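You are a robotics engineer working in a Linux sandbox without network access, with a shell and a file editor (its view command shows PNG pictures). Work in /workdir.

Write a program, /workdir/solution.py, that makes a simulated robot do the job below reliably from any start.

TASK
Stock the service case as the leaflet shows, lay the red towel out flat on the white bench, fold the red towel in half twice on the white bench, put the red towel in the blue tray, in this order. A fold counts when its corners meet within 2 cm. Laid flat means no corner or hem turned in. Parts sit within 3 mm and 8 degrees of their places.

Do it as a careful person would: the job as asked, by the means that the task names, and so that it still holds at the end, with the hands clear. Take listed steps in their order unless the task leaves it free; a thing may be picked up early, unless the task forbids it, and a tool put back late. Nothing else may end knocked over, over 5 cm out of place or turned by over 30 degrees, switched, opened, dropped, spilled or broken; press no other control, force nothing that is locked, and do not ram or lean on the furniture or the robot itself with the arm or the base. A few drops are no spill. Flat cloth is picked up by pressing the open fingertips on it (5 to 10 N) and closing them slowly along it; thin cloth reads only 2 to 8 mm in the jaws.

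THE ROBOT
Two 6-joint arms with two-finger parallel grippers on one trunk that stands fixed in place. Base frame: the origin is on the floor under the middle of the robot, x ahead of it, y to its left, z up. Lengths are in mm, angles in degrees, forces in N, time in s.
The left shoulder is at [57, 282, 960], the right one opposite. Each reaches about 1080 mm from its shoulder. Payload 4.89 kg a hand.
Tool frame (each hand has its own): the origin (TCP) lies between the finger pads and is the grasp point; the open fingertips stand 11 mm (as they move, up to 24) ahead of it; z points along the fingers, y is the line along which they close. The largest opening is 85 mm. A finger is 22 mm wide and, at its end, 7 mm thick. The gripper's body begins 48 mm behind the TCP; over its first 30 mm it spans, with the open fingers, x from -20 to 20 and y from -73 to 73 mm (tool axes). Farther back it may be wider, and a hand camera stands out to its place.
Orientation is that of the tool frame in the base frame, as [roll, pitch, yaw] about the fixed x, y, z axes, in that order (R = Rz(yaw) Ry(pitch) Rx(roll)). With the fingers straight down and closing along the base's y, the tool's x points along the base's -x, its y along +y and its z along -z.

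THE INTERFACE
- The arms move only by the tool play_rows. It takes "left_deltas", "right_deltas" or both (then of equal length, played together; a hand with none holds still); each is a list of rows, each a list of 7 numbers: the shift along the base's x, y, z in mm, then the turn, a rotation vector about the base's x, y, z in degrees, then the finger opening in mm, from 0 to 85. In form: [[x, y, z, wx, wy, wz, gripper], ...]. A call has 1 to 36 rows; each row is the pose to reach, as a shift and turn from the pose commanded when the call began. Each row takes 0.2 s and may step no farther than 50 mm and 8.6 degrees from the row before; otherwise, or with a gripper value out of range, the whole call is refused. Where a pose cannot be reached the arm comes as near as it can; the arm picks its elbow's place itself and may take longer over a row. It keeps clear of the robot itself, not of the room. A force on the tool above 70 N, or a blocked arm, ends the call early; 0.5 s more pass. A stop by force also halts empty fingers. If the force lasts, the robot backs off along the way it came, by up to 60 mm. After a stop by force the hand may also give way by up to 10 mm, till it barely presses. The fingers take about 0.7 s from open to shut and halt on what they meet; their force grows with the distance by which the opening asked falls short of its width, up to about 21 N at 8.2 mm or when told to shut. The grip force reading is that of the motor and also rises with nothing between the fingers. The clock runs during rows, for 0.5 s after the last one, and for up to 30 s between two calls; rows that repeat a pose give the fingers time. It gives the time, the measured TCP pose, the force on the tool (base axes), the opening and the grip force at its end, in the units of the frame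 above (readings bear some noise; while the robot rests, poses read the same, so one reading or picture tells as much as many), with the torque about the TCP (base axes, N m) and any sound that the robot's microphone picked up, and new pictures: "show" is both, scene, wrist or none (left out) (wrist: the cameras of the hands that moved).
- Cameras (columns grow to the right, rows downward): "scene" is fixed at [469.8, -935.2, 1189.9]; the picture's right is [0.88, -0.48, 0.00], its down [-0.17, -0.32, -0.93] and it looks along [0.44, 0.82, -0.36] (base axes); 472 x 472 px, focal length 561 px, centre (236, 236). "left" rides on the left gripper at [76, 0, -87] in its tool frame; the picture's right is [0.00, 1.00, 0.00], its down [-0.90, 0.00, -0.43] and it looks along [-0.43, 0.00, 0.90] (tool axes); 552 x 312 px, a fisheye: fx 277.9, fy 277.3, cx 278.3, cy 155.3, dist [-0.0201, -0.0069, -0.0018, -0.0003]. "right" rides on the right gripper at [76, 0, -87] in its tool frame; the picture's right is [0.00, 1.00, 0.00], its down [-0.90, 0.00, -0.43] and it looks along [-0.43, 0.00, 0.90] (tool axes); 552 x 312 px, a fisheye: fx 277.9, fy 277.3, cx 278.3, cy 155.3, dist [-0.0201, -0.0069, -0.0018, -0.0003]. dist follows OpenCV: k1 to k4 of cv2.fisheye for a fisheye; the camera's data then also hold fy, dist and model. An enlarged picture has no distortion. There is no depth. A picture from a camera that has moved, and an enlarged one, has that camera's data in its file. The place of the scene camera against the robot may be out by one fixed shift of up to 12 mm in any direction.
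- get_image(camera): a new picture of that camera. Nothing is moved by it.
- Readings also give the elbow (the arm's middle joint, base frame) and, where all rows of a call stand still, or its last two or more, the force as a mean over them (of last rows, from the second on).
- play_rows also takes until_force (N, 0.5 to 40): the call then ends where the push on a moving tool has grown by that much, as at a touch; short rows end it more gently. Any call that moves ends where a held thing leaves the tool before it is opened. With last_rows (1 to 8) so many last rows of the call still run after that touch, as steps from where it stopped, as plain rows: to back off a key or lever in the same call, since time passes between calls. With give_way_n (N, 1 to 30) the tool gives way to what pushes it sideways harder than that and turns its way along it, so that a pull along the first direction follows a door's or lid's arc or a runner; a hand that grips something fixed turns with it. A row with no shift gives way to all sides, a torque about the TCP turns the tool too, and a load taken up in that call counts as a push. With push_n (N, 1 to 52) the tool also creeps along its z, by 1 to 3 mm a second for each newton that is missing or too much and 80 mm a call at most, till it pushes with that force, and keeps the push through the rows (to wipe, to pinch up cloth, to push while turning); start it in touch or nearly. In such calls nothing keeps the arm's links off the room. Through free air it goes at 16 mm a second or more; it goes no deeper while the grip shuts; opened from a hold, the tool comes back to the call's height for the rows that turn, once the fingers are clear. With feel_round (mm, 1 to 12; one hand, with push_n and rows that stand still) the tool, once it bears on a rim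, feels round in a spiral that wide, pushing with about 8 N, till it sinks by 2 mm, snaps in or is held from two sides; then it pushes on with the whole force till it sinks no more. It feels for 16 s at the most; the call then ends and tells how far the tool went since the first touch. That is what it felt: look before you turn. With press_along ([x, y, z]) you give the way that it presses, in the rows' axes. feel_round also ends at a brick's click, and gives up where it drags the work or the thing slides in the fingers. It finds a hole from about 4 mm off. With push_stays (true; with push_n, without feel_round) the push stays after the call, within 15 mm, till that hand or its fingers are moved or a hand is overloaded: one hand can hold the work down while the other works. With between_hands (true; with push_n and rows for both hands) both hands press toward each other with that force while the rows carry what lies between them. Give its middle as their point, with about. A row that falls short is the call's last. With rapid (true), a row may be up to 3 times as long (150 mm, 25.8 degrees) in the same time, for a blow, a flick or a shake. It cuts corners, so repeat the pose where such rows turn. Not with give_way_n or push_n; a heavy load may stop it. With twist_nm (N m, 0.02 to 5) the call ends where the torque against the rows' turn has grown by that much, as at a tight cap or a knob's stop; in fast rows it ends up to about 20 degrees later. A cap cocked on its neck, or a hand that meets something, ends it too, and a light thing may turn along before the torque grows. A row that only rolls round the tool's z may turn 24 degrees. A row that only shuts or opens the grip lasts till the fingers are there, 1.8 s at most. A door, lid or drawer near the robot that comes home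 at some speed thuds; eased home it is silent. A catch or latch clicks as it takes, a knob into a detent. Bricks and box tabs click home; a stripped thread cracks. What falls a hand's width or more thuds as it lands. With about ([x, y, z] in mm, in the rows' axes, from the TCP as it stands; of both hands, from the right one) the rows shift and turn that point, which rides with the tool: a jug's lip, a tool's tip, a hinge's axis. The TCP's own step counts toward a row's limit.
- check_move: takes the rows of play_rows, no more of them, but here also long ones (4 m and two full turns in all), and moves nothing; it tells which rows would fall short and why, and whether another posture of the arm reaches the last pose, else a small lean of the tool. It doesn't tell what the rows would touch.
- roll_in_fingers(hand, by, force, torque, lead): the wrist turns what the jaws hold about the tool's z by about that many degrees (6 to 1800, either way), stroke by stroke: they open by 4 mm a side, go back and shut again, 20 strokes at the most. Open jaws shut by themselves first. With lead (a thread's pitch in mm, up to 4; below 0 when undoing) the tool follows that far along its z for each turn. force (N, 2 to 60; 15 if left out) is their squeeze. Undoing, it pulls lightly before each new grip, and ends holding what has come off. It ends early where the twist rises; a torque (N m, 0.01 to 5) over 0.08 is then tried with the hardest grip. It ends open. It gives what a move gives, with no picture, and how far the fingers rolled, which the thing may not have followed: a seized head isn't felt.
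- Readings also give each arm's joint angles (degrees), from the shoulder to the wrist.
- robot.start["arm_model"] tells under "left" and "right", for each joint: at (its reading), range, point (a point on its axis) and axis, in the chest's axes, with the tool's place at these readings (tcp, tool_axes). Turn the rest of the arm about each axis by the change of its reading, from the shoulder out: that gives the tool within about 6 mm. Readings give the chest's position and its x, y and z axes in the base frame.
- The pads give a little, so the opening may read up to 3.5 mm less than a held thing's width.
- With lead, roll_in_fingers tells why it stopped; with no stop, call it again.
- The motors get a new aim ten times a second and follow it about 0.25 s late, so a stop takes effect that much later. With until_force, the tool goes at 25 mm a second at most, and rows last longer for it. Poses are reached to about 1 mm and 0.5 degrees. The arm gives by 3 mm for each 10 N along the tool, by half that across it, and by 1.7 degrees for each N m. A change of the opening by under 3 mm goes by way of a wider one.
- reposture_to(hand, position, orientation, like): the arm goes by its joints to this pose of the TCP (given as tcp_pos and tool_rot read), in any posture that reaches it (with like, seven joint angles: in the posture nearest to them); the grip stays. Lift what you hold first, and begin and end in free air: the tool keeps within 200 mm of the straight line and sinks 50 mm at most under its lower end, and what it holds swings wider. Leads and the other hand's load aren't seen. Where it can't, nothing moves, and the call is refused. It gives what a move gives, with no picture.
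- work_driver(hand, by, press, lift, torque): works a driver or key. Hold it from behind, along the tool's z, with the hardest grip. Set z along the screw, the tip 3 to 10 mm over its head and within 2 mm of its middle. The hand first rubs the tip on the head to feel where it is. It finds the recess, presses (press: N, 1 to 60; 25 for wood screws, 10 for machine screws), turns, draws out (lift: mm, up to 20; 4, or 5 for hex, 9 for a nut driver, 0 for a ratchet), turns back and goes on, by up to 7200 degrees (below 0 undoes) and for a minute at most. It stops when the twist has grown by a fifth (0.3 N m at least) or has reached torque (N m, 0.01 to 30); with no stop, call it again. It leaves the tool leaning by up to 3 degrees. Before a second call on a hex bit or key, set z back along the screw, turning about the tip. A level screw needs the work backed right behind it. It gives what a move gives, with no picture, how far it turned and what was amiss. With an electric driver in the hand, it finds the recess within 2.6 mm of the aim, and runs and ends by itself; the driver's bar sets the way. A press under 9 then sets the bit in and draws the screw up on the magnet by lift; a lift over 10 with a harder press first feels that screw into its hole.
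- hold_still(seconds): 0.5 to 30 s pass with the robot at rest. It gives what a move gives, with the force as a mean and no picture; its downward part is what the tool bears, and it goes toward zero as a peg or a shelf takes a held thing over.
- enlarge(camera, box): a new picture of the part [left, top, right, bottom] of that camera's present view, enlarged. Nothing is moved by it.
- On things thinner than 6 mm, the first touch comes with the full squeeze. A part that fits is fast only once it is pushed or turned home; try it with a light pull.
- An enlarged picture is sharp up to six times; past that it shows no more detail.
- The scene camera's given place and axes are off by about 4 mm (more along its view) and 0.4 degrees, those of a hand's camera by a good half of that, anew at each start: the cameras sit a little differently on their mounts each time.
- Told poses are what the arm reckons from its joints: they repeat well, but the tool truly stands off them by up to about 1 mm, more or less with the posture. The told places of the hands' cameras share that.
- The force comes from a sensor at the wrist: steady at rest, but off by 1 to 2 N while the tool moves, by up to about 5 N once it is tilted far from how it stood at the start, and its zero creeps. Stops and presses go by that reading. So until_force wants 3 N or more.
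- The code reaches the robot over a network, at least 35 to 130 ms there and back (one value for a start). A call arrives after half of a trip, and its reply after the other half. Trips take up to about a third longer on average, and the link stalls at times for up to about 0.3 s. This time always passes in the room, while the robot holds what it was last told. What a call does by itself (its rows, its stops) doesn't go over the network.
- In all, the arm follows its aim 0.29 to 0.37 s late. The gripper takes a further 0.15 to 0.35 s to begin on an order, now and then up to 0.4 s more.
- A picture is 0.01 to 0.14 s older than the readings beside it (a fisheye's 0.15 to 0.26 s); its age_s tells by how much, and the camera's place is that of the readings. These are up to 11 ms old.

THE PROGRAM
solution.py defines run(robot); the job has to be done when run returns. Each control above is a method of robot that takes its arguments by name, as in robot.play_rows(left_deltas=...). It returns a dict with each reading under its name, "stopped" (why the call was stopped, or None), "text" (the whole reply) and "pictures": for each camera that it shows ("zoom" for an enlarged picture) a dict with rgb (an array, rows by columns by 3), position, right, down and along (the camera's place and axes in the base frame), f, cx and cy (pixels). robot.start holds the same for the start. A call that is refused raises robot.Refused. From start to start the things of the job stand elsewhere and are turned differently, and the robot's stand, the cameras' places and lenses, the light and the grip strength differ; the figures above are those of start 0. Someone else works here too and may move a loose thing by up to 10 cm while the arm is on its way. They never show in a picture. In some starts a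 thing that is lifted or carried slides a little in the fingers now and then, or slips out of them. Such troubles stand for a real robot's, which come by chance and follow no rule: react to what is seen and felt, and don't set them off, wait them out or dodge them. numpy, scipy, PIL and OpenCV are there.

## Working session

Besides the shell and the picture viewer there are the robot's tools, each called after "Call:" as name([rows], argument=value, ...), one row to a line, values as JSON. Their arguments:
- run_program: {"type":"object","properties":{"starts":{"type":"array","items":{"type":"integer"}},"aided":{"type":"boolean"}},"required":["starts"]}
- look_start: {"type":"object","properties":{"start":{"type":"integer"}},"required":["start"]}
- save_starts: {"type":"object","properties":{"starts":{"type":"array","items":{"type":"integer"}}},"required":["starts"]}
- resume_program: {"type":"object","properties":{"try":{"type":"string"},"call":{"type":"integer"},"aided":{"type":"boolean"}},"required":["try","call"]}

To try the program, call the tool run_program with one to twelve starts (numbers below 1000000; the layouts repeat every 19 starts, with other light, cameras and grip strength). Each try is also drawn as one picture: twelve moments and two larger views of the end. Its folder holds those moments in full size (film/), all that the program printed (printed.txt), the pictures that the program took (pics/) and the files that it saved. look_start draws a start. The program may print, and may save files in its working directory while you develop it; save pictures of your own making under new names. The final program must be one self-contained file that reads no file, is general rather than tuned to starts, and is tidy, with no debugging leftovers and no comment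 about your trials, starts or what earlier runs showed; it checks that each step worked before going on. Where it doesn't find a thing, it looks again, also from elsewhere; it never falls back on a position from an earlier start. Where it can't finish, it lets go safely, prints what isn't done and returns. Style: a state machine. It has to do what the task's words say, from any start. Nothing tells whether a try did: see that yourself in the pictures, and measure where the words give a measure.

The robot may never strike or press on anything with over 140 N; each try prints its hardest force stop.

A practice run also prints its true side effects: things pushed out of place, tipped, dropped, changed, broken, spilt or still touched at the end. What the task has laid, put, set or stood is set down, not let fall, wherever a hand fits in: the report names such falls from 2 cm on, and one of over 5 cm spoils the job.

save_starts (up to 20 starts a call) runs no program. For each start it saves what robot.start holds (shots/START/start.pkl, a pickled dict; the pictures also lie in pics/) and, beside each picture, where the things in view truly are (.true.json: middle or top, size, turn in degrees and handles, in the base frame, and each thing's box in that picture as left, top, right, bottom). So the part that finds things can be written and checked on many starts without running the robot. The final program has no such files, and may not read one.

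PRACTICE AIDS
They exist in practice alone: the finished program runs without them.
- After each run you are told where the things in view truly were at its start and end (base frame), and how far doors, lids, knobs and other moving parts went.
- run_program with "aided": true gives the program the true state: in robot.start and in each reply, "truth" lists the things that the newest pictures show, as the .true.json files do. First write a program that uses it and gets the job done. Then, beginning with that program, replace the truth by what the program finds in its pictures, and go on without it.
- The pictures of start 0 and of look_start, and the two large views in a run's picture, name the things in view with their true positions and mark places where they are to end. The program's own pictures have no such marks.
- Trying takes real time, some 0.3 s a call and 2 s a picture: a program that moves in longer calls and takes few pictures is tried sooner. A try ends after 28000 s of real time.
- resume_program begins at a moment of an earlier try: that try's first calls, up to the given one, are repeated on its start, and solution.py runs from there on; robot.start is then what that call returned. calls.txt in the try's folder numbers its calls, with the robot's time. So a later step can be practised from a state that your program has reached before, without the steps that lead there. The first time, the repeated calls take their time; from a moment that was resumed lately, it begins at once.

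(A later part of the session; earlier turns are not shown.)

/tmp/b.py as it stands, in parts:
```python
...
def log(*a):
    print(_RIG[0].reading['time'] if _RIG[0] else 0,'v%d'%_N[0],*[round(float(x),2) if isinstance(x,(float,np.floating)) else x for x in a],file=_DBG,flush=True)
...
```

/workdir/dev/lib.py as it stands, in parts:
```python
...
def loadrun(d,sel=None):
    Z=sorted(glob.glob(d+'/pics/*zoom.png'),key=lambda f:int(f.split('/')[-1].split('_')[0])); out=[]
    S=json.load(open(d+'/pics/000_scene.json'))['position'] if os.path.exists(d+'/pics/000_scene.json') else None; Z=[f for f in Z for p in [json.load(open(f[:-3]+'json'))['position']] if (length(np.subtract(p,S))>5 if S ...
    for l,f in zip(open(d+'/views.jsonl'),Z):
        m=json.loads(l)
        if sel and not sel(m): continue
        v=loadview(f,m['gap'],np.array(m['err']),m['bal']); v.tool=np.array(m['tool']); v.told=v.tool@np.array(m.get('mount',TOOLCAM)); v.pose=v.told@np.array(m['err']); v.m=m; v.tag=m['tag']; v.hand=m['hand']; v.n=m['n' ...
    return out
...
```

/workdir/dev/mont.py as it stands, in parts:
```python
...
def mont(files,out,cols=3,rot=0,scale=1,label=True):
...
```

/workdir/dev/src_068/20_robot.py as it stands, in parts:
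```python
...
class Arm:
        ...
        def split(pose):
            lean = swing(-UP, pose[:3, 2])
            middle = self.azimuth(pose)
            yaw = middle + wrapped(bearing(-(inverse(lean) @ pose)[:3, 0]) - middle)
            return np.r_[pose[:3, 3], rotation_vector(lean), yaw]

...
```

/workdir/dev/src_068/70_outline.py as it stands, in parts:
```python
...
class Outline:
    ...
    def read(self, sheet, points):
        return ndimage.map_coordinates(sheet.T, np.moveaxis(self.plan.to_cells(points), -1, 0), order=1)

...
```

```bash
cd /workdir && cat dev/mont.py dev/last.sh dev/lib.py; cat src/70_outline.py; ls runs/068_start71/pics | head -5; ls runs/068_start71/pics | wc -l
```

```text
import sys
from PIL import Image, ImageDraw
def mont(files,out,cols=3,rot=0,scale=1,label=True):
    ims=[Image.open(f).convert('RGB').rotate(rot) if isinstance(f,str) else Image.fromarray(f) for f in files]
    ims=[i.resize((int(i.width*scale),int(i.height*scale)),Image.LANCZOS) for i in ims]
    w=max(i.width for i in ims);h=max(i.height for i in ims)
    W=Image.new('RGB',(w*min(cols,len(ims)),h*((len(ims)+cols-1)//cols)))
    for k,i in enumerate(ims):
        W.paste(i,(k%cols*w,k//cols*h))
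        if label and isinstance(files[k],str): ImageDraw.Draw(W).text((k%cols*w+3,k//cols*h+3),'/'.join(files[k].split('/')[-3:]).replace('pics/',''),fill=(255,255,0))
    W.save(out)
if __name__=='__main__':
    import argparse
    p=argparse.ArgumentParser();p.add_argument('f',nargs='+');p.add_argument('-o',default='/workdir/v/m.png');p.add_argument('-c',type=int,default=3);p.add_argument('-r',type=int,default=0);p.add_argument('-s',type=float,default=1)
    a=p.parse_args();mont(a.f,a.o,a.c,a.r,a.s)
#!/bin/sh
# last.sh run count [scale] : montage of the last zoom pictures
cd /workdir; python3 dev/mont.py $(ls runs/$1*/pics/*zoom.png | sort -V | tail -$2) -c ${4:-3} -s ${3:-1}
import glob,json,sys,os,pickle
sys.path.insert(0,'/workdir/dev')
exec(compile(''.join(open(f).read() for f in sorted(glob.glob('/workdir/src/*.py'))),'/workdir/dev/_all.py','exec'))
open('/workdir/dev/_all.py','w').write(''.join(open(f).read() for f in sorted(glob.glob('/workdir/src/*.py'))))
from PIL import Image
from mont import mont
np.set_printoptions(precision=2,suppress=True,linewidth=170)
TOOLCAM=shift(76,0,-87); TOOLCAM[:3,:3]=np.array([[0,1,0],[-.9026,0,-.4305],[-.4305,0,.9026]]).T
def loadview(f,gap=85,mount=np.eye(4),balance=(1,1,1)):
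    c=json.load(open(f[:-3]+'json')); c['rgb']=np.array(Image.open(f).convert('RGB'))
    v=View(c,None,camera_pose(c)@inverse(TOOLCAM),gap,TOOLCAM,mount,balance); v.file=f; return v
def draw(v,items,scale=1,gamma=.8,others=(),crop=None):
    im=cv2.resize((255*np.clip(v.rgb/255.,0,1)**gamma).astype(np.uint8),None,fx=scale,fy=scale,interpolation=cv2.INTER_CUBIC)
    for shape,pose in items:
        for u in v.project(placed(pose,v.outline(shape,pose,others)[0])):
            x,y=np.round((u+.5)*scale-.5).astype(int); im[y:y+1+(scale>1.4),x:x+1+(scale>1.4)]=(0,255,255)
    return np.ascontiguousarray(im[::-1,::-1])
def loadrun(d,sel=None):
    Z=sorted(glob.glob(d+'/pics/*zoom.png'),key=lambda f:int(f.split('/')[-1].split('_')[0])); out=[]
    S=json.load(open(d+'/pics/000_scene.json'))['position'] if os.path.exists(d+'/pics/000_scene.json') else None; Z=[f for f in Z for p in [json.load(open(f[:-3]+'json'))['position']] if (length(np.subtract(p,S))>5 if S else p[1]>-800)]; Z=Z[len(Z)-len(open(d+'/views.jsonl').readlines()):]
    for l,f in zip(open(d+'/views.jsonl'),Z):
        m=json.loads(l)
        if sel and not sel(m): continue
        v=loadview(f,m['gap'],np.array(m['err']),m['bal']); v.tool=np.array(m['tool']); v.told=v.tool@np.array(m.get('mount',TOOLCAM)); v.pose=v.told@np.array(m['err']); v.m=m; v.tag=m['tag']; v.hand=m['hand']; v.n=m['n']; out.append(v)
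    return out
def truth(s):
    T={}
    for f in glob.glob(f'/workdir/shots/{s%19}/pics/*.true.json'):
        for t in json.load(open(f))['things']: T[t['name']]=t
    return T
def tpose(t): return shift(*(t.get('centre') or t['top'])[:2],740)@turn(z=t['yaw'])

def log(*a): print(*[round(float(x),2) if isinstance(x,(float,np.floating)) else x for x in a])
def true_error(*a): return ''
def true_hold(*a): return ''
def survey(d):
    """Scene and survey views of a logged run."""
    d=glob.glob('runs/'+d+'*')[0]; M=[json.loads(l) for l in open(d+'/views.jsonl')]
    V=loadrun(d,lambda m:m['n']<36); S=V[:24]; b=find_bench(S); sc=Scene(None); ex=[]
    for h in HANDS:
        C=[v for v in V[24:] if v.hand==h]; E,x=calibrate(b,C[0::2],C[1::2]); ex.append(x)
        for v in S:
            if v.hand==h: v.pose=v.told@E
    sc.bench=shift(x=np.mean(ex))@b; sc.edge=sc.bench[0,3]-345
    return sc,S
# ---------------------------------------------------------------- seeing the towel

TOWEL_SIDES = np.array([297.0, 350.0])
TURNED_IN = 12.0    # a corner or a hem that falls short by more than this


@dataclass
class Tip:
    """A place where the towel's outline juts out."""
    point: np.ndarray
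    inward: float    # bearing from there into the cloth
    angle: float     # between its two hems
    blunt: float     # how much is missing to a sharp point
    quality: float   # 1 for a true corner that lies flat, toward 0 for anything else
    runs: dict       # how far its left (1) and right (-1) hem run straight


class Outline:
    """The patch that the towel covers on the bench, from what two cameras show of it."""

    def __init__(self, plan, covers, shade):
        self.plan, self.shade = plan, shade
        covers = [cv2.morphologyEx(np.uint8(cover), cv2.MORPH_CLOSE, disc(3)) for cover in covers]
        both, either = np.min(covers, 0), np.max(covers, 0)
        points = max(plan.patches(both, 0), key=lambda patch: cv2.contourArea(np.float32(patch)))[::-1]
        points = ndimage.gaussian_filter1d(points, 1.2, axis=0, mode="wrap")
        way = np.r_[0, np.cumsum(length(np.diff(points, axis=0)))]
        self.points = np.stack([np.interp(np.arange(way[-1]), way, column) for column in points.T], 1)
        self.area = cv2.contourArea(np.float32(self.points))
        self.middle = self.points.mean(0)
        self.depth = cv2.distanceTransform(either, cv2.DIST_L2, 3) * plan.cell
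        self.parallax = self.read(self.depth, self.points)
        self.yaw = wrapped(cv2.minAreaRect(np.float32(self.points))[2], 90)
        # Counterclockwise: near right, far right, far left, near left.
        self.corner_indices = [int((self.points @ heading(self.yaw + a)).argmax()) for a in (-135, -45, 45, 135)]
        self.corners = self.points[self.corner_indices]
        self.sides = length(np.roll(self.corners, -1, 0) - self.corners)
        self.length, self.width = self.sides.reshape(2, 2).mean(0)    # away from the robot, and across

    def read(self, sheet, points):
        return ndimage.map_coordinates(sheet.T, np.moveaxis(self.plan.to_cells(points), -1, 0), order=1)

    def tip(self, index, span=(8, 38)):
        """Judges the outline round one of its points by the straight lines that run toward it."""
        middles, directions, runs, crooked = [], [], {}, 0.0
        for sense in (1, -1):
            run = self.points.take(index + sense * np.arange(*span), 0, mode="wrap")
            _, spread, axes = np.linalg.svd(run - run.mean(0), full_matrices=False)
            middles.append(run.mean(0))
            directions.append(axes[0] * np.sign(axes[0] @ (run[-1] - run[0])))
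            crooked += spread[1] / np.sqrt(len(run))
            onward = self.points.take(index + sense * np.arange(span[1], 100), 0, mode="wrap")
            runs[-sense] = span[1] + np.cumprod(np.abs((onward - middles[-1]) @ axes[1]) < 5).sum()
        angle = (bearing(directions[1]) - bearing(directions[0])) % 360
        along = np.linalg.lstsq(np.stack([directions[0], -directions[1]], 1), middles[1] - middles[0], rcond=None)[0]
        blunt = length(self.points - (middles[0] + along[0] * directions[0])).min()
        lifted = self.parallax.take(index + np.arange(-20, 21), mode="wrap").mean()
        faults = np.array([(angle - 90) / 18, blunt / 5, crooked / 2, lifted / 7])
        return Tip(self.points[index], bearing(directions[0]) + angle / 2, angle, blunt, 1 / (1 + faults @ faults), runs)

    def tips(self):
        ahead, behind = (np.roll(self.points, -step, 0) - self.points for step in (18, -18))
        angle = np.degrees(np.arctan2(behind[:, 1], behind[:, 0]) - np.arctan2(ahead[:, 1], ahead[:, 0])) % 360
        sharpest = (angle == ndimage.minimum_filter1d(angle, 51, mode="wrap")) & (angle < 145)
        return [self.tip(index) for index in np.flatnonzero(sharpest)]

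    def fine_lines(self, line, angle, offsets):
        """How much darker than the cloth on either side a line is, when moved by each offset along the angle."""
        before, on, after = (self.read(self.shade, line[:, None] + np.outer(offsets + aside, heading(angle)))
                             for aside in (-3, 0, 3))
        return np.median(before + after - 2 * on, 0) / on.mean()

    def overlap(self, tip):
        """How clearly a hem of this corner is seen to run on, as a fine line, over another layer."""
        clearest = 0.0
        for hem, slant in itertools.product((1, -1), np.arange(-7, 7.1, 0.7)):
            angle = tip.inward + hem * tip.angle / 2 + slant
            line = tip.point + np.outer(np.arange(20, 210, 2), heading(angle))
            line = line[self.read(self.depth, line) > 14][:24]
            if len(line) == 24:
                clearest = max(clearest, np.abs(self.fine_lines(line, angle + 90, np.arange(-5, 6))).max())
        return clearest

    def upper_corners(self):
        """The flat corners that belong to the upper layer of the doubled towel."""
        corners = [tip for tip in self.tips() if tip.quality > 0.35 and abs(wrapped(tip.inward - 180)) < 50]
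        overlaps = [self.overlap(tip) for tip in corners]
        log("overlaps", np.array(overlaps) * 100)
        if max(overlaps, default=0) > 0.035:
            return [corners[np.argmax(overlaps)]]
        return [tip for tip in corners if min(tip.runs.values()) > 90]

    def hem(self, side):
        """The outline from one corner to the next."""
        first, last = self.corner_indices[side], self.corner_indices[(side + 1) % 4]
        return self.points.take(np.arange(first, first + (last - first) % len(self.points) + 1), 0, mode="wrap")

    def dent(self, side):
        """How far a hem falls short of the straight line between its corners."""
        hem = self.hem(side)
        return ((hem - hem[0]) @ heading(bearing(hem[-1] - hem[0]) + 90)).max()

    def bluntness(self):
        """How much of each corner is missing."""
        return np.array([self.tip(index, (38, 120)).blunt for index in self.corner_indices])

    def is_staggered(self):
        """Whether the hem of the top layer is seen well short of a near corner."""
        for corner, hem, slant in itertools.product((0, 3), (1, -1), range(-4, 5)):
            angle = bearing(self.corners[(corner + hem) % 4] - self.corners[corner]) + slant
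            line = self.corners[corner] + np.outer(np.arange(20, 80, 2), heading(angle))
            offsets = np.arange(10, 45)
            darkness = self.fine_lines(line, angle + 90 * hem, offsets)
            if darkness.max() > 0.06 and offsets[darkness.argmax()] + 50 * np.radians(slant) * hem > 14:
                return True
        return False

    def offers_near_hem(self):
        """Whether the towel lies mostly open with one whole hem toward the robot."""
        log("near hem", self.area / 1000, self.sides[3], self.bluntness(), self.dent(3))
        return (self.area > 0.85 * TOWEL_SIDES.prod() and np.abs(TOWEL_SIDES - 10 - self.sides[3]).min() < 20
                and self.bluntness()[[0, 3]].max() < 25 and self.dent(3) < 12)

    def flaw(self, sides, folded):
        """What keeps the towel from being a neat rectangle with these sides; None if nothing does."""
        opposite = self.sides.reshape(2, 2)
        excess = opposite - np.sort(sides)[np.argsort(opposite.mean(0))]
        diagonals = length(self.corners[:2] - self.corners[2:])
        log("outline", self.area / 1000, self.sides, self.bluntness(), np.array([self.dent(side) for side in range(4)]), np.ptp(diagonals), excess.mean(0), self.corners.ravel())
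        if excess.min() < -24 or excess.mean(0).max() > 9 or np.ptp(diagonals) > 30:
            return "it has not the size and shape that it should have"
        if self.bluntness().max() > (16 if folded else TURNED_IN):
            return "a corner is turned in"
        if max(self.dent(side) for side in range(4)) > TURNED_IN:
            return "a hem is turned in"
        if folded and self.is_staggered():
            return "its corners do not meet"
        return None


000_left.json
000_left.png
000_right.json
000_right.png
000_scene.json
692
```

```bash
cd /workdir && cat src/80_towel.py; cat dev/folds.py
```

```text
# ---------------------------------------------------------------- handling the towel

class TowelHands:
    """Moves that spreading and folding have in common."""

    def __init__(self, rig, scene):
        self.rig, self.scene = rig, scene
        self.holds = scene.towel_holds

    @property
    def edge(self):
        return self.scene.edge

    @property
    def level(self):
        return self.scene.bench[2, 3]

    def look(self):
        """Looks at the towel with the free hands raised. Returns its outline."""
        rig, hands = self.rig, [hand for hand in HANDS if hand not in self.holds]
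        for _ in range(4):
            middle = np.array([self.edge + 185, self.scene.towel[1], self.level + 2])
            rig.travel({hand: tool_pose((self.edge + 5, SIDE[hand] * max(SIDE[hand] * middle[1] + 190, -30),
                                         self.level + 450), 0, 12) for hand in hands}, self.level + 150, 8.0)
            plan = Plan(middle, np.array([250, 300]), middle[2], 1.0)
            covers = []
            for hand in hands:
                view = rig.look_at(hand, middle + grid(1, 1) * (215, 265, 0), 0)
                red, shown = plan.lay(view, view.mask("red"))
                covers.append(np.where(shown, red, np.nan))
            covers = np.nan_to_num(np.where(np.isnan(covers), covers[::-1], covers)) > 0.5
            if not plan.patches(np.uint8(covers.all(0)), 6000):
                if self.holds or not self.scene.find_towel(self.scene.sweep()):
                    break
                continue
            outline = Outline(plan, covers, plan.lay(view, view.rgb[..., 0])[0])
            self.scene.towel = outline.middle
            if self.holds or np.abs(outline.points[:, 1] - middle[1]).max() < 270:
                return outline
        raise Trouble("the towel is not where it was")

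    def pressing_pose(self, hand, point, yaw, gap, height=2.0, tilt=np.eye(4)):
        """The tool pose with both fingertips just over the bench round a point; None if out of reach."""
        pose = self.rig.arm[hand].reaching(shift(*point, self.level) @ tilt @ tool_pose((0, 0, 0), yaw), gap, True)
        if pose is None:
            return None
        tips = [(x, y, fingertip(gap)) for x in (-PAD_HALF_WIDTH, PAD_HALF_WIDTH) for y in (-gap / 2 - 7, gap / 2 + 7)]
        return shift(z=self.level + height - placed(pose, tips)[:, 2].min()) @ pose

    def come_down(self, poses, gap):
        for hand in set(HANDS) - set(poses) - set(self.holds):
            self.rig.park(hand)
        self.rig.travel({hand: shift(z=32) @ pose for hand, pose in poses.items()}, self.level + 130, gap)
        self.rig.move(poses, speed=25, until_force=8)

    def slide(self, spots, yaw, pivot, goal, angle=0.0, gap=WIDE_OPEN):
        """Presses on the cloth at spots and slides it so that the pivot comes to the goal, turned by the angle."""
        steps = int((length(goal - pivot) + 2.5 * abs(angle)) / 7) + 5
        tracks = {hand: [] for hand in spots}
        for share, (hand, spot) in itertools.product(np.linspace(0, 1, steps), spots.items()):
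            point = pivot + share * (goal - pivot) + turn(z=share * angle)[:2, :2] @ (spot - pivot)
            facing = yaw + share * angle
            # The nearer hand leans back, out of the other arm's way.
            lean = np.clip(pivot[0] + share * (goal - pivot)[0] - point[0], 0, abs(angle)) / 4
            tilt = turn(*(-lean * heading(facing + 90)))
            tracks[hand].append((self.pressing_pose(hand, point, facing, gap, 5.0, tilt), gap))
            if tracks[hand][-1][0] is None:
                raise Trouble("the towel is out of reach")
        self.come_down({hand: track[0][0] for hand, track in tracks.items()}, gap)
        for first in range(0, steps, 28):
            self.rig.play({hand: [(shift(z=self.rig.pose(hand)[2, 3] - track[first][0][2, 3]) @ pose, gap)
                                  for pose, _ in track[:1] * 6 * (first == 0) + (track + track[-1:])[first:first + 29]]
                           for hand, track in tracks.items()}, push_n=4)
        self.rig.go({hand: shift(z=40) @ self.rig.pose(hand) for hand in spots}, speed=100)

    def check_held(self):
        if any(self.rig.gap(hand) < 0.5 for hand in self.holds):
            raise Trouble("the towel is not in the fingers")

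    def tool_poses(self, way):
        """Each hand's tool poses for stations of the held hem: x, y, height over the bench, pitch, yaw."""
        goals = {hand: [self.rig.arm[hand].reaching(shift(x, y, self.level + z) @ turn(z=yaw) @ turn(y=pitch) @ hold)
                        for x, y, z, pitch, yaw in way] for hand, hold in self.holds.items()}
        if any(pose is None for poses in goals.values() for pose in poses):
            raise Trouble("the towel cannot be taken that far")
        return goals

    def carry(self, way, speed=90.0, rest=0):
        self.rig.go(self.tool_poses(way), speed, rest=rest)
        self.check_held()

    def let_go(self, hands):
        self.rig.set_grip(hands, 30.0, steps=2)
        self.rig.go({hand: shift(z=50) @ self.rig.pose(hand) for hand in hands}, speed=80)
        for hand in hands:
            del self.holds[hand]

    def open_empty_hands(self):
        empty = [hand for hand in self.holds if self.rig.grip[hand] > 0 or self.rig.gap(hand) < 0.5]
        if empty:
            self.let_go(empty)

    def set_down(self):
        """Lowers whatever the hands hold of the towel onto the free part of the bench and lets go."""
        self.open_empty_hands()
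        if not self.holds:
            return
        tips = {hand: self.rig.pose(hand) @ shift(z=fingertip(0)) for hand in self.holds}
        middle = np.mean([pose[:3, 3] for pose in tips.values()], 0)
        for hand, pose in tips.items():
            self.holds[hand] = tool_pose((*(pose[:2, 3] - middle[:2]), 0), bearing(-pose[:3, 0]))
        self.scene.towel = np.array([self.edge + 170, self.scene.lane + 30])
        self.carry([(*middle[:2], 300, 0, 0), (*self.scene.towel, 400, 0, 0), (*self.scene.towel, 40, 0, 0)])
        self.let_go(list(self.holds))


import sys,glob,re,numpy as np,ast
for d in sorted(glob.glob('/workdir/runs/'+sys.argv[1]+'*'),key=lambda d:int(d.split('start')[1])):
    out=[]; o=''
    for l in open(d+'/log.txt'):
        w=l.split()
        if w[2]=='outline' and out: o=[np.int_(np.round(np.array(x.split(),float))).tolist() for x in re.findall(r'\[(.*?)\]',l)[:3]]; out[-1]+=str([o[0],max(o[1]),max(o[2])]).replace(' ','')
        if w[2] in('folded','flat','end') and "'[[" in l:
            C=np.array(ast.literal_eval(l.split("'")[1])); D=np.sort([np.linalg.norm(C[i]-C[j]) for i in range(4) for j in range(i)]); D=D[D<80]
            out.append('%s %s %s'%(w[2],np.int_(D[-2:]).tolist() if len(D) else (C[:,2]-741).tolist(),''))
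    print(d.split('start')[1],' | '.join(out))
```

```bash
cd /workdir && cat > /tmp/a.py <<'E'
exec(open('dev/lib.py').read())
V=loadrun('runs/068_start71',lambda m:m['n'] in (134,135,136,137,138,139,140,141))
ims=[]
for v in V:
    im=np.ascontiguousarray(np.uint8(np.clip(v.rgb,0,255))[::-1,::-1]); s=330/max(im.shape[:2]); im=cv2.resize(im,None,fx=s,fy=s,interpolation=cv2.INTER_AREA); cv2.putText(im,'%d %s'%(v.n,v.hand),(3,14),0,.5,(255,255,0)); ims.append(im)
mont(ims,'v/m.png',4)
E
python3 /tmp/a.py
```

```text
(no output)
```

View /workdir/v/m.png

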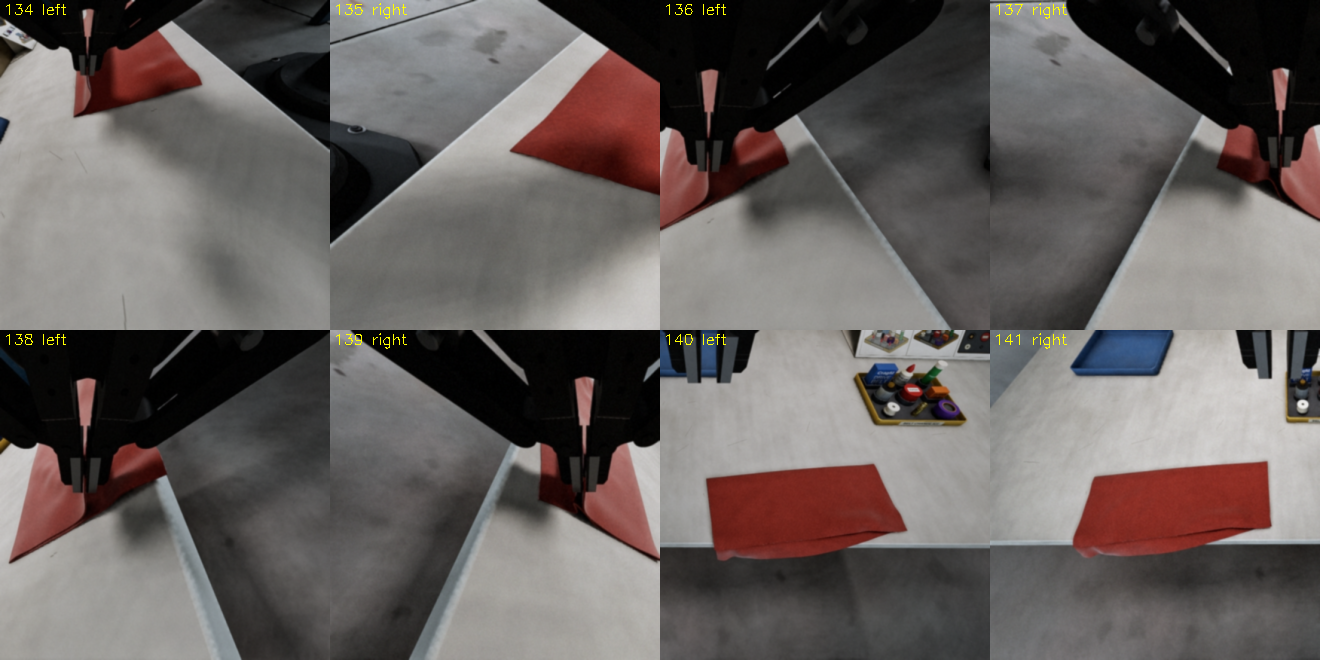

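```bash
cd /workdir && cat > dev/vs.py <<'E'
exec(open('dev/lib.py').read())
N=[int(a) for a in sys.argv[2].split(',')]; size=int(sys.argv[3]) if len(sys.argv)>3 else 330
V=loadrun(glob.glob('runs/'+sys.argv[1]+'*')[0],lambda m:m['n'] in N)
ims=[]
for v in V:
    im=np.ascontiguousarray(np.uint8(np.clip(v.rgb,0,255))[::-1,::-1])
    if len(sys.argv)>5:
        a,b,c,d=[float(x) for x in sys.argv[5].split(',')]; H,W=im.shape[:2]; im=np.ascontiguousarray(im[int(b*H):int(d*H),int(a*W):int(c*W)])
    s=size/max(im.shape[:2]); im=cv2.resize(im,None,fx=s,fy=s,interpolation=cv2.INTER_AREA); cv2.putText(im,'%d %s'%(v.n,v.hand),(3,14),0,.5,(255,255,0)); ims.append(im)
mont(ims,'v/m.png',int(sys.argv[4]) if len(sys.argv)>4 else 4)
E
python3 dev/vs.py 068_start71 131,167,190,227,200,210 440 3 .05,.15,.9,.75
```

```text
(no output)
```

View /workdir/v/m.png

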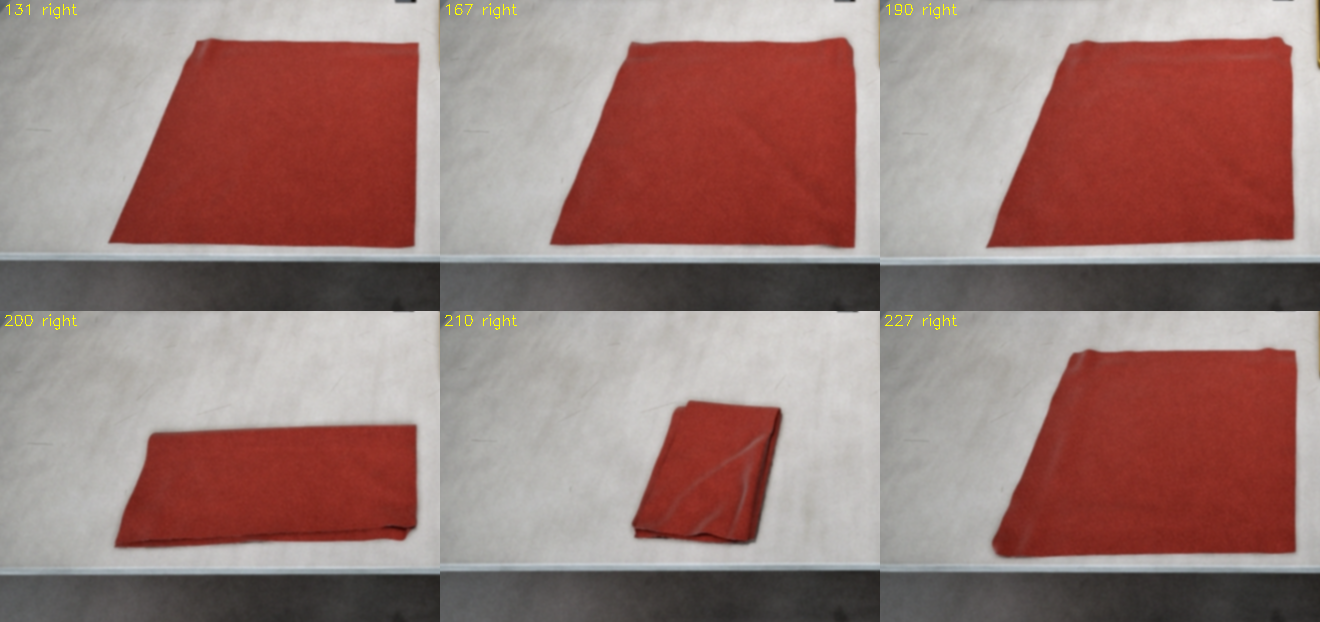

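```bash
cd /workdir && cat > dev/flats.py <<'E'
import sys,glob,re,numpy as np,ast
for d in sorted(glob.glob('/workdir/runs/*/log.txt')):
    n=int(d.split('/')[-2][:3])
    if n<int(sys.argv[1]): continue
    L=open(d).readlines(); out=[]
    for i,l in enumerate(L[:-2]):
        w=l.split()
        if w[2]=='flat' and L[i+1].split()[2]=='outline':
            o=[np.array(x.split(),float) for x in re.findall(r'\[(.*?)\]',L[i+1])]
            nxt=[x.split()[3] for x in L[i+1:i+6] if x.split()[2]=='STATE'][:1]
            e=o[0]-np.where(o[0]>320,350,297); t=''
            if "'[[" in l:
                C=np.array(ast.literal_eval(l.split("'")[1]),float); D=np.sort([np.linalg.norm(C[i,:2]-C[j,:2]) for i in range(4) for j in range(i)])
                t='d%d z%d'%(459-D[4],C[:,2].max()-741)
            out.append('b%.0f e%.0f %s%s'%(o[1].max(),-e.min(),t,'' if nxt==['fold_once'] else ' X'))
    if out: print(d.split('/')[-2].replace('_start',':'),' | '.join(out),end=' ;; ')
E
python3 dev/flats.py 36
```

```text
038:12 b5 e12 d1 z1 ;; 038:15 b6 e20 d4 z8 ;; 044:13 b10 e14 d1 z0 ;; 044:16 b9 e12 d5 z15 ;; 044:17 b6 e7 d-2 z7 ;; 044:18 b6 e4 d-1 z3 ;; 044:4 b6 e5 d0 z4 ;; 044:9 b9 e17 d5 z9 ;; 055:107 b18 e16 d19 z2 X | b9 e10 d0 z2 | b12 e24 d22 z0 X | b4 e10 d4 z0 ;; 056:57 b3 e8 d-2 z4 ;; 056:58 b22 e47 d53 z4 X | b22 e30 d36 z21 X | b7 e9 d10 z8 ;; 056:59 b6 e13 d1 z4 ;; 056:60 b4 e6 d-2 z3 ;; 056:61 b6 e14 d0 z2 ;; 056:62 b4 e6 d0 z4 ;; 056:64 b7 e12 d0 z6 ;; 068:65 b4 e6 d-1 z1 ;; 068:66 b6 e12 d11 z1 ;; 068:67 b8 e12 d0 z5 ;; 068:68 b4 e8 d-2 z5 ;; 068:69 b4 e12 d3 z6 ;; 068:70 b4 e8 d0 z7 ;; 068:71 b6 e7 d-2 z2 | b4 e16 d13 z2 | b12 e19 d19 z3 | b8 e12 d8 z5 ;; 068:72 b4 e7 d-1 z4 ;; 
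```

```bash
cd /workdir && for f in runs/0{44,55,56,68}*/log.txt; do grep -A1 " flat " $f | grep outline | sed 's/.*\] \([0-9.]*\) \[.*/\1/' | tr '\n' ' '; echo -n "| "; done; echo; grep -n "\.length\b\|\.width\b" src/*.py; grep -n "STATE\|TROUBLE" runs/068_start66/log.txt | awk '{print $1,$3,$4}' | sed 's/^[0-9]*://; s/STATE //' | tr '\n' ';'
```

```text
5.98 | 0.06 | 4.29 | 2.96 | 1.07 | 1.72 | 4.37 3.69 6.77 7.0 | 0.43 | 26.56 16.46 10.44 | 1.88 | 0.83 | 0.31 | 4.64 | | 2.08 | 4.04 | 12.15 | 0.06 | 3.02 | 3.84 | 2.9 | 1.62 12.41 9.61 5.78 | 2.39 | 
src/70_outline.py:38:        self.length, self.width = self.sides.reshape(2, 2).mean(0)    # away from the robot, and across
src/84_folding.py:103:        spots = {hand: outline.middle + SIDE[hand] * (outline.width / 2 - 42) * heading(outline.yaw + 90) for hand in HANDS}
src/84_folding.py:122:        self.fold(self.near_hem_to_edge(outline), outline.length)
src/84_folding.py:127:        self.fold(self.side_hem_to_edge(outline, -self.open_side), outline.width)
src/90_job.py:189:        self.progress, self.sides = FOLDED_ONCE, (self.outline.width, self.outline.length / 2)
src/90_job.py:194:        self.progress, self.sides = FOLDED_TWICE, (self.outline.length, self.outline.width / 2)
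0.0 survey;67.9 take_part;79.7 seat_part;98.4 take_part;111.0 seat_part;129.1 take_part;143.2 seat_part;162.4 take_part;175.8 seat_part;197.5 take_part;213.1 seat_part;234.9 take_part;249.7 seat_part;269.2 take_part;283.0 seat_part;303.1 take_part;319.5 seat_part;338.4 take_part;343.7 survey;376.5 TROUBLE the;376.5 survey;409.8 take_part;422.5 seat_part;444.9 take_part;444.9 make_room;468.9 spread_towel;489.9 take_far_corner;537.2 take_next_corner;581.8 open_towel;597.1 spread_towel;616.6 take_far_corner;663.9 take_far_corner;715.2 take_next_corner;731.0 take_far_corner;801.1 take_next_corner;817.5 take_far_corner;880.9 take_far_corner;952.0 take_next_corner;991.1 open_towel;1007.0 spread_towel;1025.1 take_far_corner;1070.5 take_next_corner;1110.7 open_towel;1126.6 spread_towel;1131.3 smooth_towel;1177.8 check_towel;1182.9 fold_once;1231.7 check_towel;1236.9 fold_again;1298.5 check_towel;1303.6 fetch_tray;1331.0 fill_tray;1402.2 return_tray;1424.1 withdraw;
```

```bash
cd /workdir && awk '$1>=338 && $1<=423' runs/068_start66/log.txt | cut -c1-170; cat src/55_scene.py
```

```text
338.4 v108 case 0.74 [-0.1  0.1 -0.2] 738.61
338.4 v109 seated idler spring 0.61 [ 0. -0.] 0.0 E[-0.3 -0.  -1.6] tilt 0.0/0.0 yaw -0
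338.4 v109 STATE take_part call 240
338.4 v109 grasp flanged idler right 32 1.5 9.46 6.57
338.4 v109 MOVED flanged idler [713.0, -326.0, 749.0] [695.0, -260.0, 749.0]
343.7 v110 sight 0.1 [-5.4 -1.4] E[ 14.7 -76.3  -1.4] tilt 0.0/1.0 yaw 0
343.7 v110 STATE survey call 242
359.6 v134 case 0.5 (array([ 956.2, -304.2]), -176.18744355200772)
359.6 v134 tray 0.72 (array([1048.3,  264.6]), 73)
359.6 v134 found spring stand 0.57 (array([ 654.8, -374.4,  748.5]), 1)
359.6 v134 found flanged idler 0.65 (array([ 692.4, -251. ,  749. ]), 1)
376.5 v135 case 0.49 [-6.4 -1.7 -0.3] 739.66
376.5 v135 TROUBLE the case is not where it was
376.5 v135 trouble ('[[718,364,741],[703,218,751],[777,236,753],[855,437,741]]', 0.31) [85.1, 85.1]
376.5 v135 STATE survey call 276
392.8 v159 case 0.43 (array([ 954.4, -304.4]), -176.34555391861954)
392.8 v159 tray 0.69 (array([1048.5,  264.5]), 73)
392.8 v159 found spring stand 0.67 (array([ 654.9, -374.6,  748.5]), 1)
392.8 v159 found flanged idler 0.67 (array([ 692.4, -251.5,  749. ]), 1)
409.8 v160 case 0.59 [-5.4 -0.7 -1.1] 738.89
409.8 v160 STATE take_part call 309
409.8 v160 grasp flanged idler right 32 1.5 9.5 6.57
413.8 v161 sight 0.96 [0.7 0.1] E[ 0.2  0.6 -1.1] tilt 0.0/0.0 yaw 0
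418.7 v162 sight 0.94 [ 0.5 -0.2] E[ 0.6  0.4 -1.1] tilt 0.0/0.0 yaw 0
420.8 v163 hold 0.9 E[ 0.6 -0.4 -1.1] tilt 0.3/0.0 yaw 0 H[ 1.7  0.4 19.2]
422.5 v163 STATE seat_part call 319
# ---------------------------------------------------------------- what stands where

HALF_VIEWS = ((68, 0, 298, 215), (258, 0, 488, 215))
CLEAR_HEIGHT = BENCH_HEIGHT + 130    # an empty hand passes over everything on the bench


class Scene:
    """Where the things on the bench are, as last seen."""

    def __init__(self, rig):
        self.rig = rig
        self.parts = leaflet()
        self.stand = Part("spring stand", SPRING_STAND, mark=("orange", 6))
        self.bench = self.case = self.tray = None
        self.edge = None     # x of the bench's front edge
        self.towel = None    # x and y of the towel's middle
        # For each hand that holds the towel, the older hold first: its fingertips' pose in the frame of the held hem.
        self.towel_holds = {}
        self.lane = None     # y of the middle of the place where the towel is worked on
        self.viewpoints = itertools.cycle([(0, 0, 0), (-55, 60, -15), (-30, -60, -25)])

    def sweep(self):
        """Pictures of the whole bench from both hands, each time from other places."""
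        views, stations, offset = [], [(680, 0), (820, 5), (880, 25)], shift(*next(self.viewpoints))
        for tracks, order in (((130, -450), stations), ((450, -130), stations[::-1])):
            for x, lean in order:
                goals = {hand: offset @ tool_pose((x, y, BENCH_HEIGHT + 290), 0, lean) for hand, y in zip(HANDS, tracks)}
                self.rig.travel(goals, BENCH_HEIGHT + 260, WIDE_OPEN)
                views += [self.rig.look(hand, box) for hand in HANDS for box in HALF_VIEWS]
        return views

    def measure_bench(self, views):
        """Finds the bench, then sights straight down its front edge to learn how the cameras sit."""
        rig, bench = self.rig, find_bench(views)
        edge_views, pad_views = {hand: [] for hand in HANDS}, {hand: [] for hand in HANDS}
        below = {hand: placed(bench, (4 - BENCH_HALF[0], side * 280 - bench[1, 3], 0)) for hand, side in SIDE.items()}
        for yaw in (90, 0, -90):
            goals = {}
            for hand, side in SIDE.items():
                camera = tool_pose((0, 0, 0), side * yaw, -10) @ rig.mount[hand]
                goals[hand] = tool_pose(below[hand] + 400 * UP - camera[:3, 3], side * yaw, -10)
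            rig.go(goals, rest=2)
            for hand in HANDS:
                edge_views[hand].append(rig.look_at(hand, below[hand], 90))
                pad_views[hand].append(rig.look_at(hand, placed(rig.pose(hand), hand_boxes(WIDE_OPEN)[[0, 4]]), 10))
        errors = []
        for hand in HANDS:
            rig.mount_error[hand], error = calibrate(bench, edge_views[hand], pad_views[hand])
            errors.append(error)
            log("mount", hand, rig.mount_error[hand][:3, 3], rotation_vector(rig.mount_error[hand]) * 10, bench[0, 3] + error - 345)
        for view in views:
            view.pose = view.told @ rig.mount_error[view.hand]
        self.bench = shift(x=np.mean(errors)) @ bench
        self.edge = self.bench[0, 3] - BENCH_HALF[0]
        for arm in rig.arm.values():
            arm.bench = self.bench

    def identify(self, views):
        """Finds everything that is not yet in the case. Returns the names of what it misses."""
        finders = {"case": self.find_case, "tray": self.find_tray, "towel": self.find_towel}
        missing = [name for name, find in finders.items() if not find(views)]
        if missing:
            return missing
        loose = [part for part in self.parts if not part.seated]
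        # The white idler stands out least, so it is sought where nothing else is.
        for part in (self.stand, *loose):
            part.pose = None
        for part in sorted((self.stand, *loose), key=lambda part: part.mark[0] == "hole"):
            self.find_part(part, views)
        return [part.name for part in loose if part.pose is None]

    def find_case(self, views):
        match, pose = find_container(CASE, ("black", "brass"), self.bench, views, self.stock(), self.case)
        log("case", match, pose is not None and (pose[:2, 3], bearing(pose[:3, 0])))
        if match > 0.42:
            self.set_case(pose)
        return match > 0.42

    def find_tray(self, views):
        match, pose = find_container(TRAY, ("blue",), self.bench, views)
        log("tray", match, pose is not None and (pose[:2, 3], int(bearing(pose[:3, 0]))))
        if match > 0.42:
            self.tray = pose
        return match > 0.42

    def find_towel(self, views):
        plan = Plan(self.bench[:3, 3], BENCH_HALF, BENCH_HEIGHT + 8, 3.0)
        patches = plan.patches(plan.cover(views, "red"), 6000)
        if patches:
            self.towel = max(patches, key=len).mean(0)
        return bool(patches)

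    def sightings(self, part, posture, views):
        """Yields (likeness, pose) for each free place where the part may rest in this posture."""
        mark = placed(posture, part.mark[1] * UP)
        for spot in spots(part.mark[0], mark[2], self.bench, views):
            if self.clearance(spot) > 3:
                guesses = resting_guesses(part, shift(*-mark[:2]) @ posture, spot)
                near = best_views(views, placed(guesses[0], part.shape.points[::10]))
                score, pose = fit_part(part, guesses, near, 16, self.containers())
                if self.clearance(placed(pose, part.shape.middle)) > 5:
                    yield score, pose

    def find_part(self, part, views):
        """Looks for a part all over these views: standing, and lying too unless it is seen clearly."""
        best = 0.45 if part.mark[0] == "hole" else 0.18
        clearly = best / 2 + 0.33
        pose = None
        for posture in (np.eye(4), *part.toppled()):
            for score, sighted in self.sightings(part, posture, views):
                if score > best:
                    best, pose = score, sighted
            if is_upright(posture) and best > clearly:
                break
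        part.pose = pose
        part.doubtful |= pose is None or not is_upright(pose)
        log("found", part.name, best, pose is not None and (placed(pose, part.shape.middle), round(pose[2, 2])))

    def set_case(self, pose):
        for part in self.parts:
            if part.seated:
                part.pose = pose @ inverse(self.case) @ part.pose
        self.case = pose

    def things(self, without=None):
        """The shapes and poses of the small things whose places are known."""
        return [(part.shape, part.pose) for part in (*self.parts, self.stand)
                if part.pose is not None and part is not without]

    def stock(self):
        return [(part.shape, part.pose) for part in self.parts if part.seated]

    def containers(self):
        return [(shape, pose) for shape, pose in ((CASE, self.case), (TRAY, self.tray)) if pose is not None]

    def neighbours(self, part):
        """The things that stand near enough to hide some of a part."""
        return [(shape, pose) for shape, pose in self.things(part) + self.containers()
                if length(placed(pose, shape.points) - part.pose[:3, 3]).min() < 110]

    def leaflet_foot(self):
        """The least x at which the leaflet, which leans behind the case, can stand."""
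        return max(placed(self.case, CASE.points)[:, 0].max() + 8, self.bench[0, 3] + 105)

    def clearance(self, spot, without=None):
        """How far this spot of the bench is from the known things; below 0 under one of them."""
        footprints = [cv2.convexHull(np.float32(placed(pose, shape.points)[:, :2]))
                      for shape, pose in self.things(without) + self.containers()]
        return min([self.leaflet_foot() - spot[0]] + [
            -cv2.pointPolygonTest(footprint, (float(spot[0]), float(spot[1])), True) for footprint in footprints])

    def free_spots(self, without):
        """The roomiest places on the near part of the bench."""
        def roominess(spot):
            return min(self.clearance(spot, without), length(spot[:2] - self.towel) - 190, 110)

        places = Plan((self.edge + 190, self.bench[1, 3]), np.array([100, 480]), self.case[2, 3], 60).points
        return sorted(places.reshape(-1, 3), key=roominess, reverse=True)[:5]

    def obstacles(self, near, without=None, reach=95):
        """Points on whatever stands round a place."""
        foot = self.leaflet_foot()
        ramp = [(foot + z / 2, self.case[1, 3] + y, BENCH_HEIGHT + z) for y in range(-340, 341, 17) for z in range(0, 280, 14)]
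        points = np.vstack([ramp] + [placed(pose, shape.points) for shape, pose in self.things(without) + self.containers()])
        return points[length(points[:, :2] - near[:2]) < reach + points[:, 2] - BENCH_HEIGHT]

    def room(self, pose, gap):
        """How far a hand at this tool pose stays from everything but the bench and the towel."""
        points = np.vstack([self.obstacles(near) for near in placed(pose, [(0, 0, 0), (65, 0, -100)])])
        return box_distance(hand_boxes(gap), placed(inverse(pose), points)).min(initial=99.0)
```

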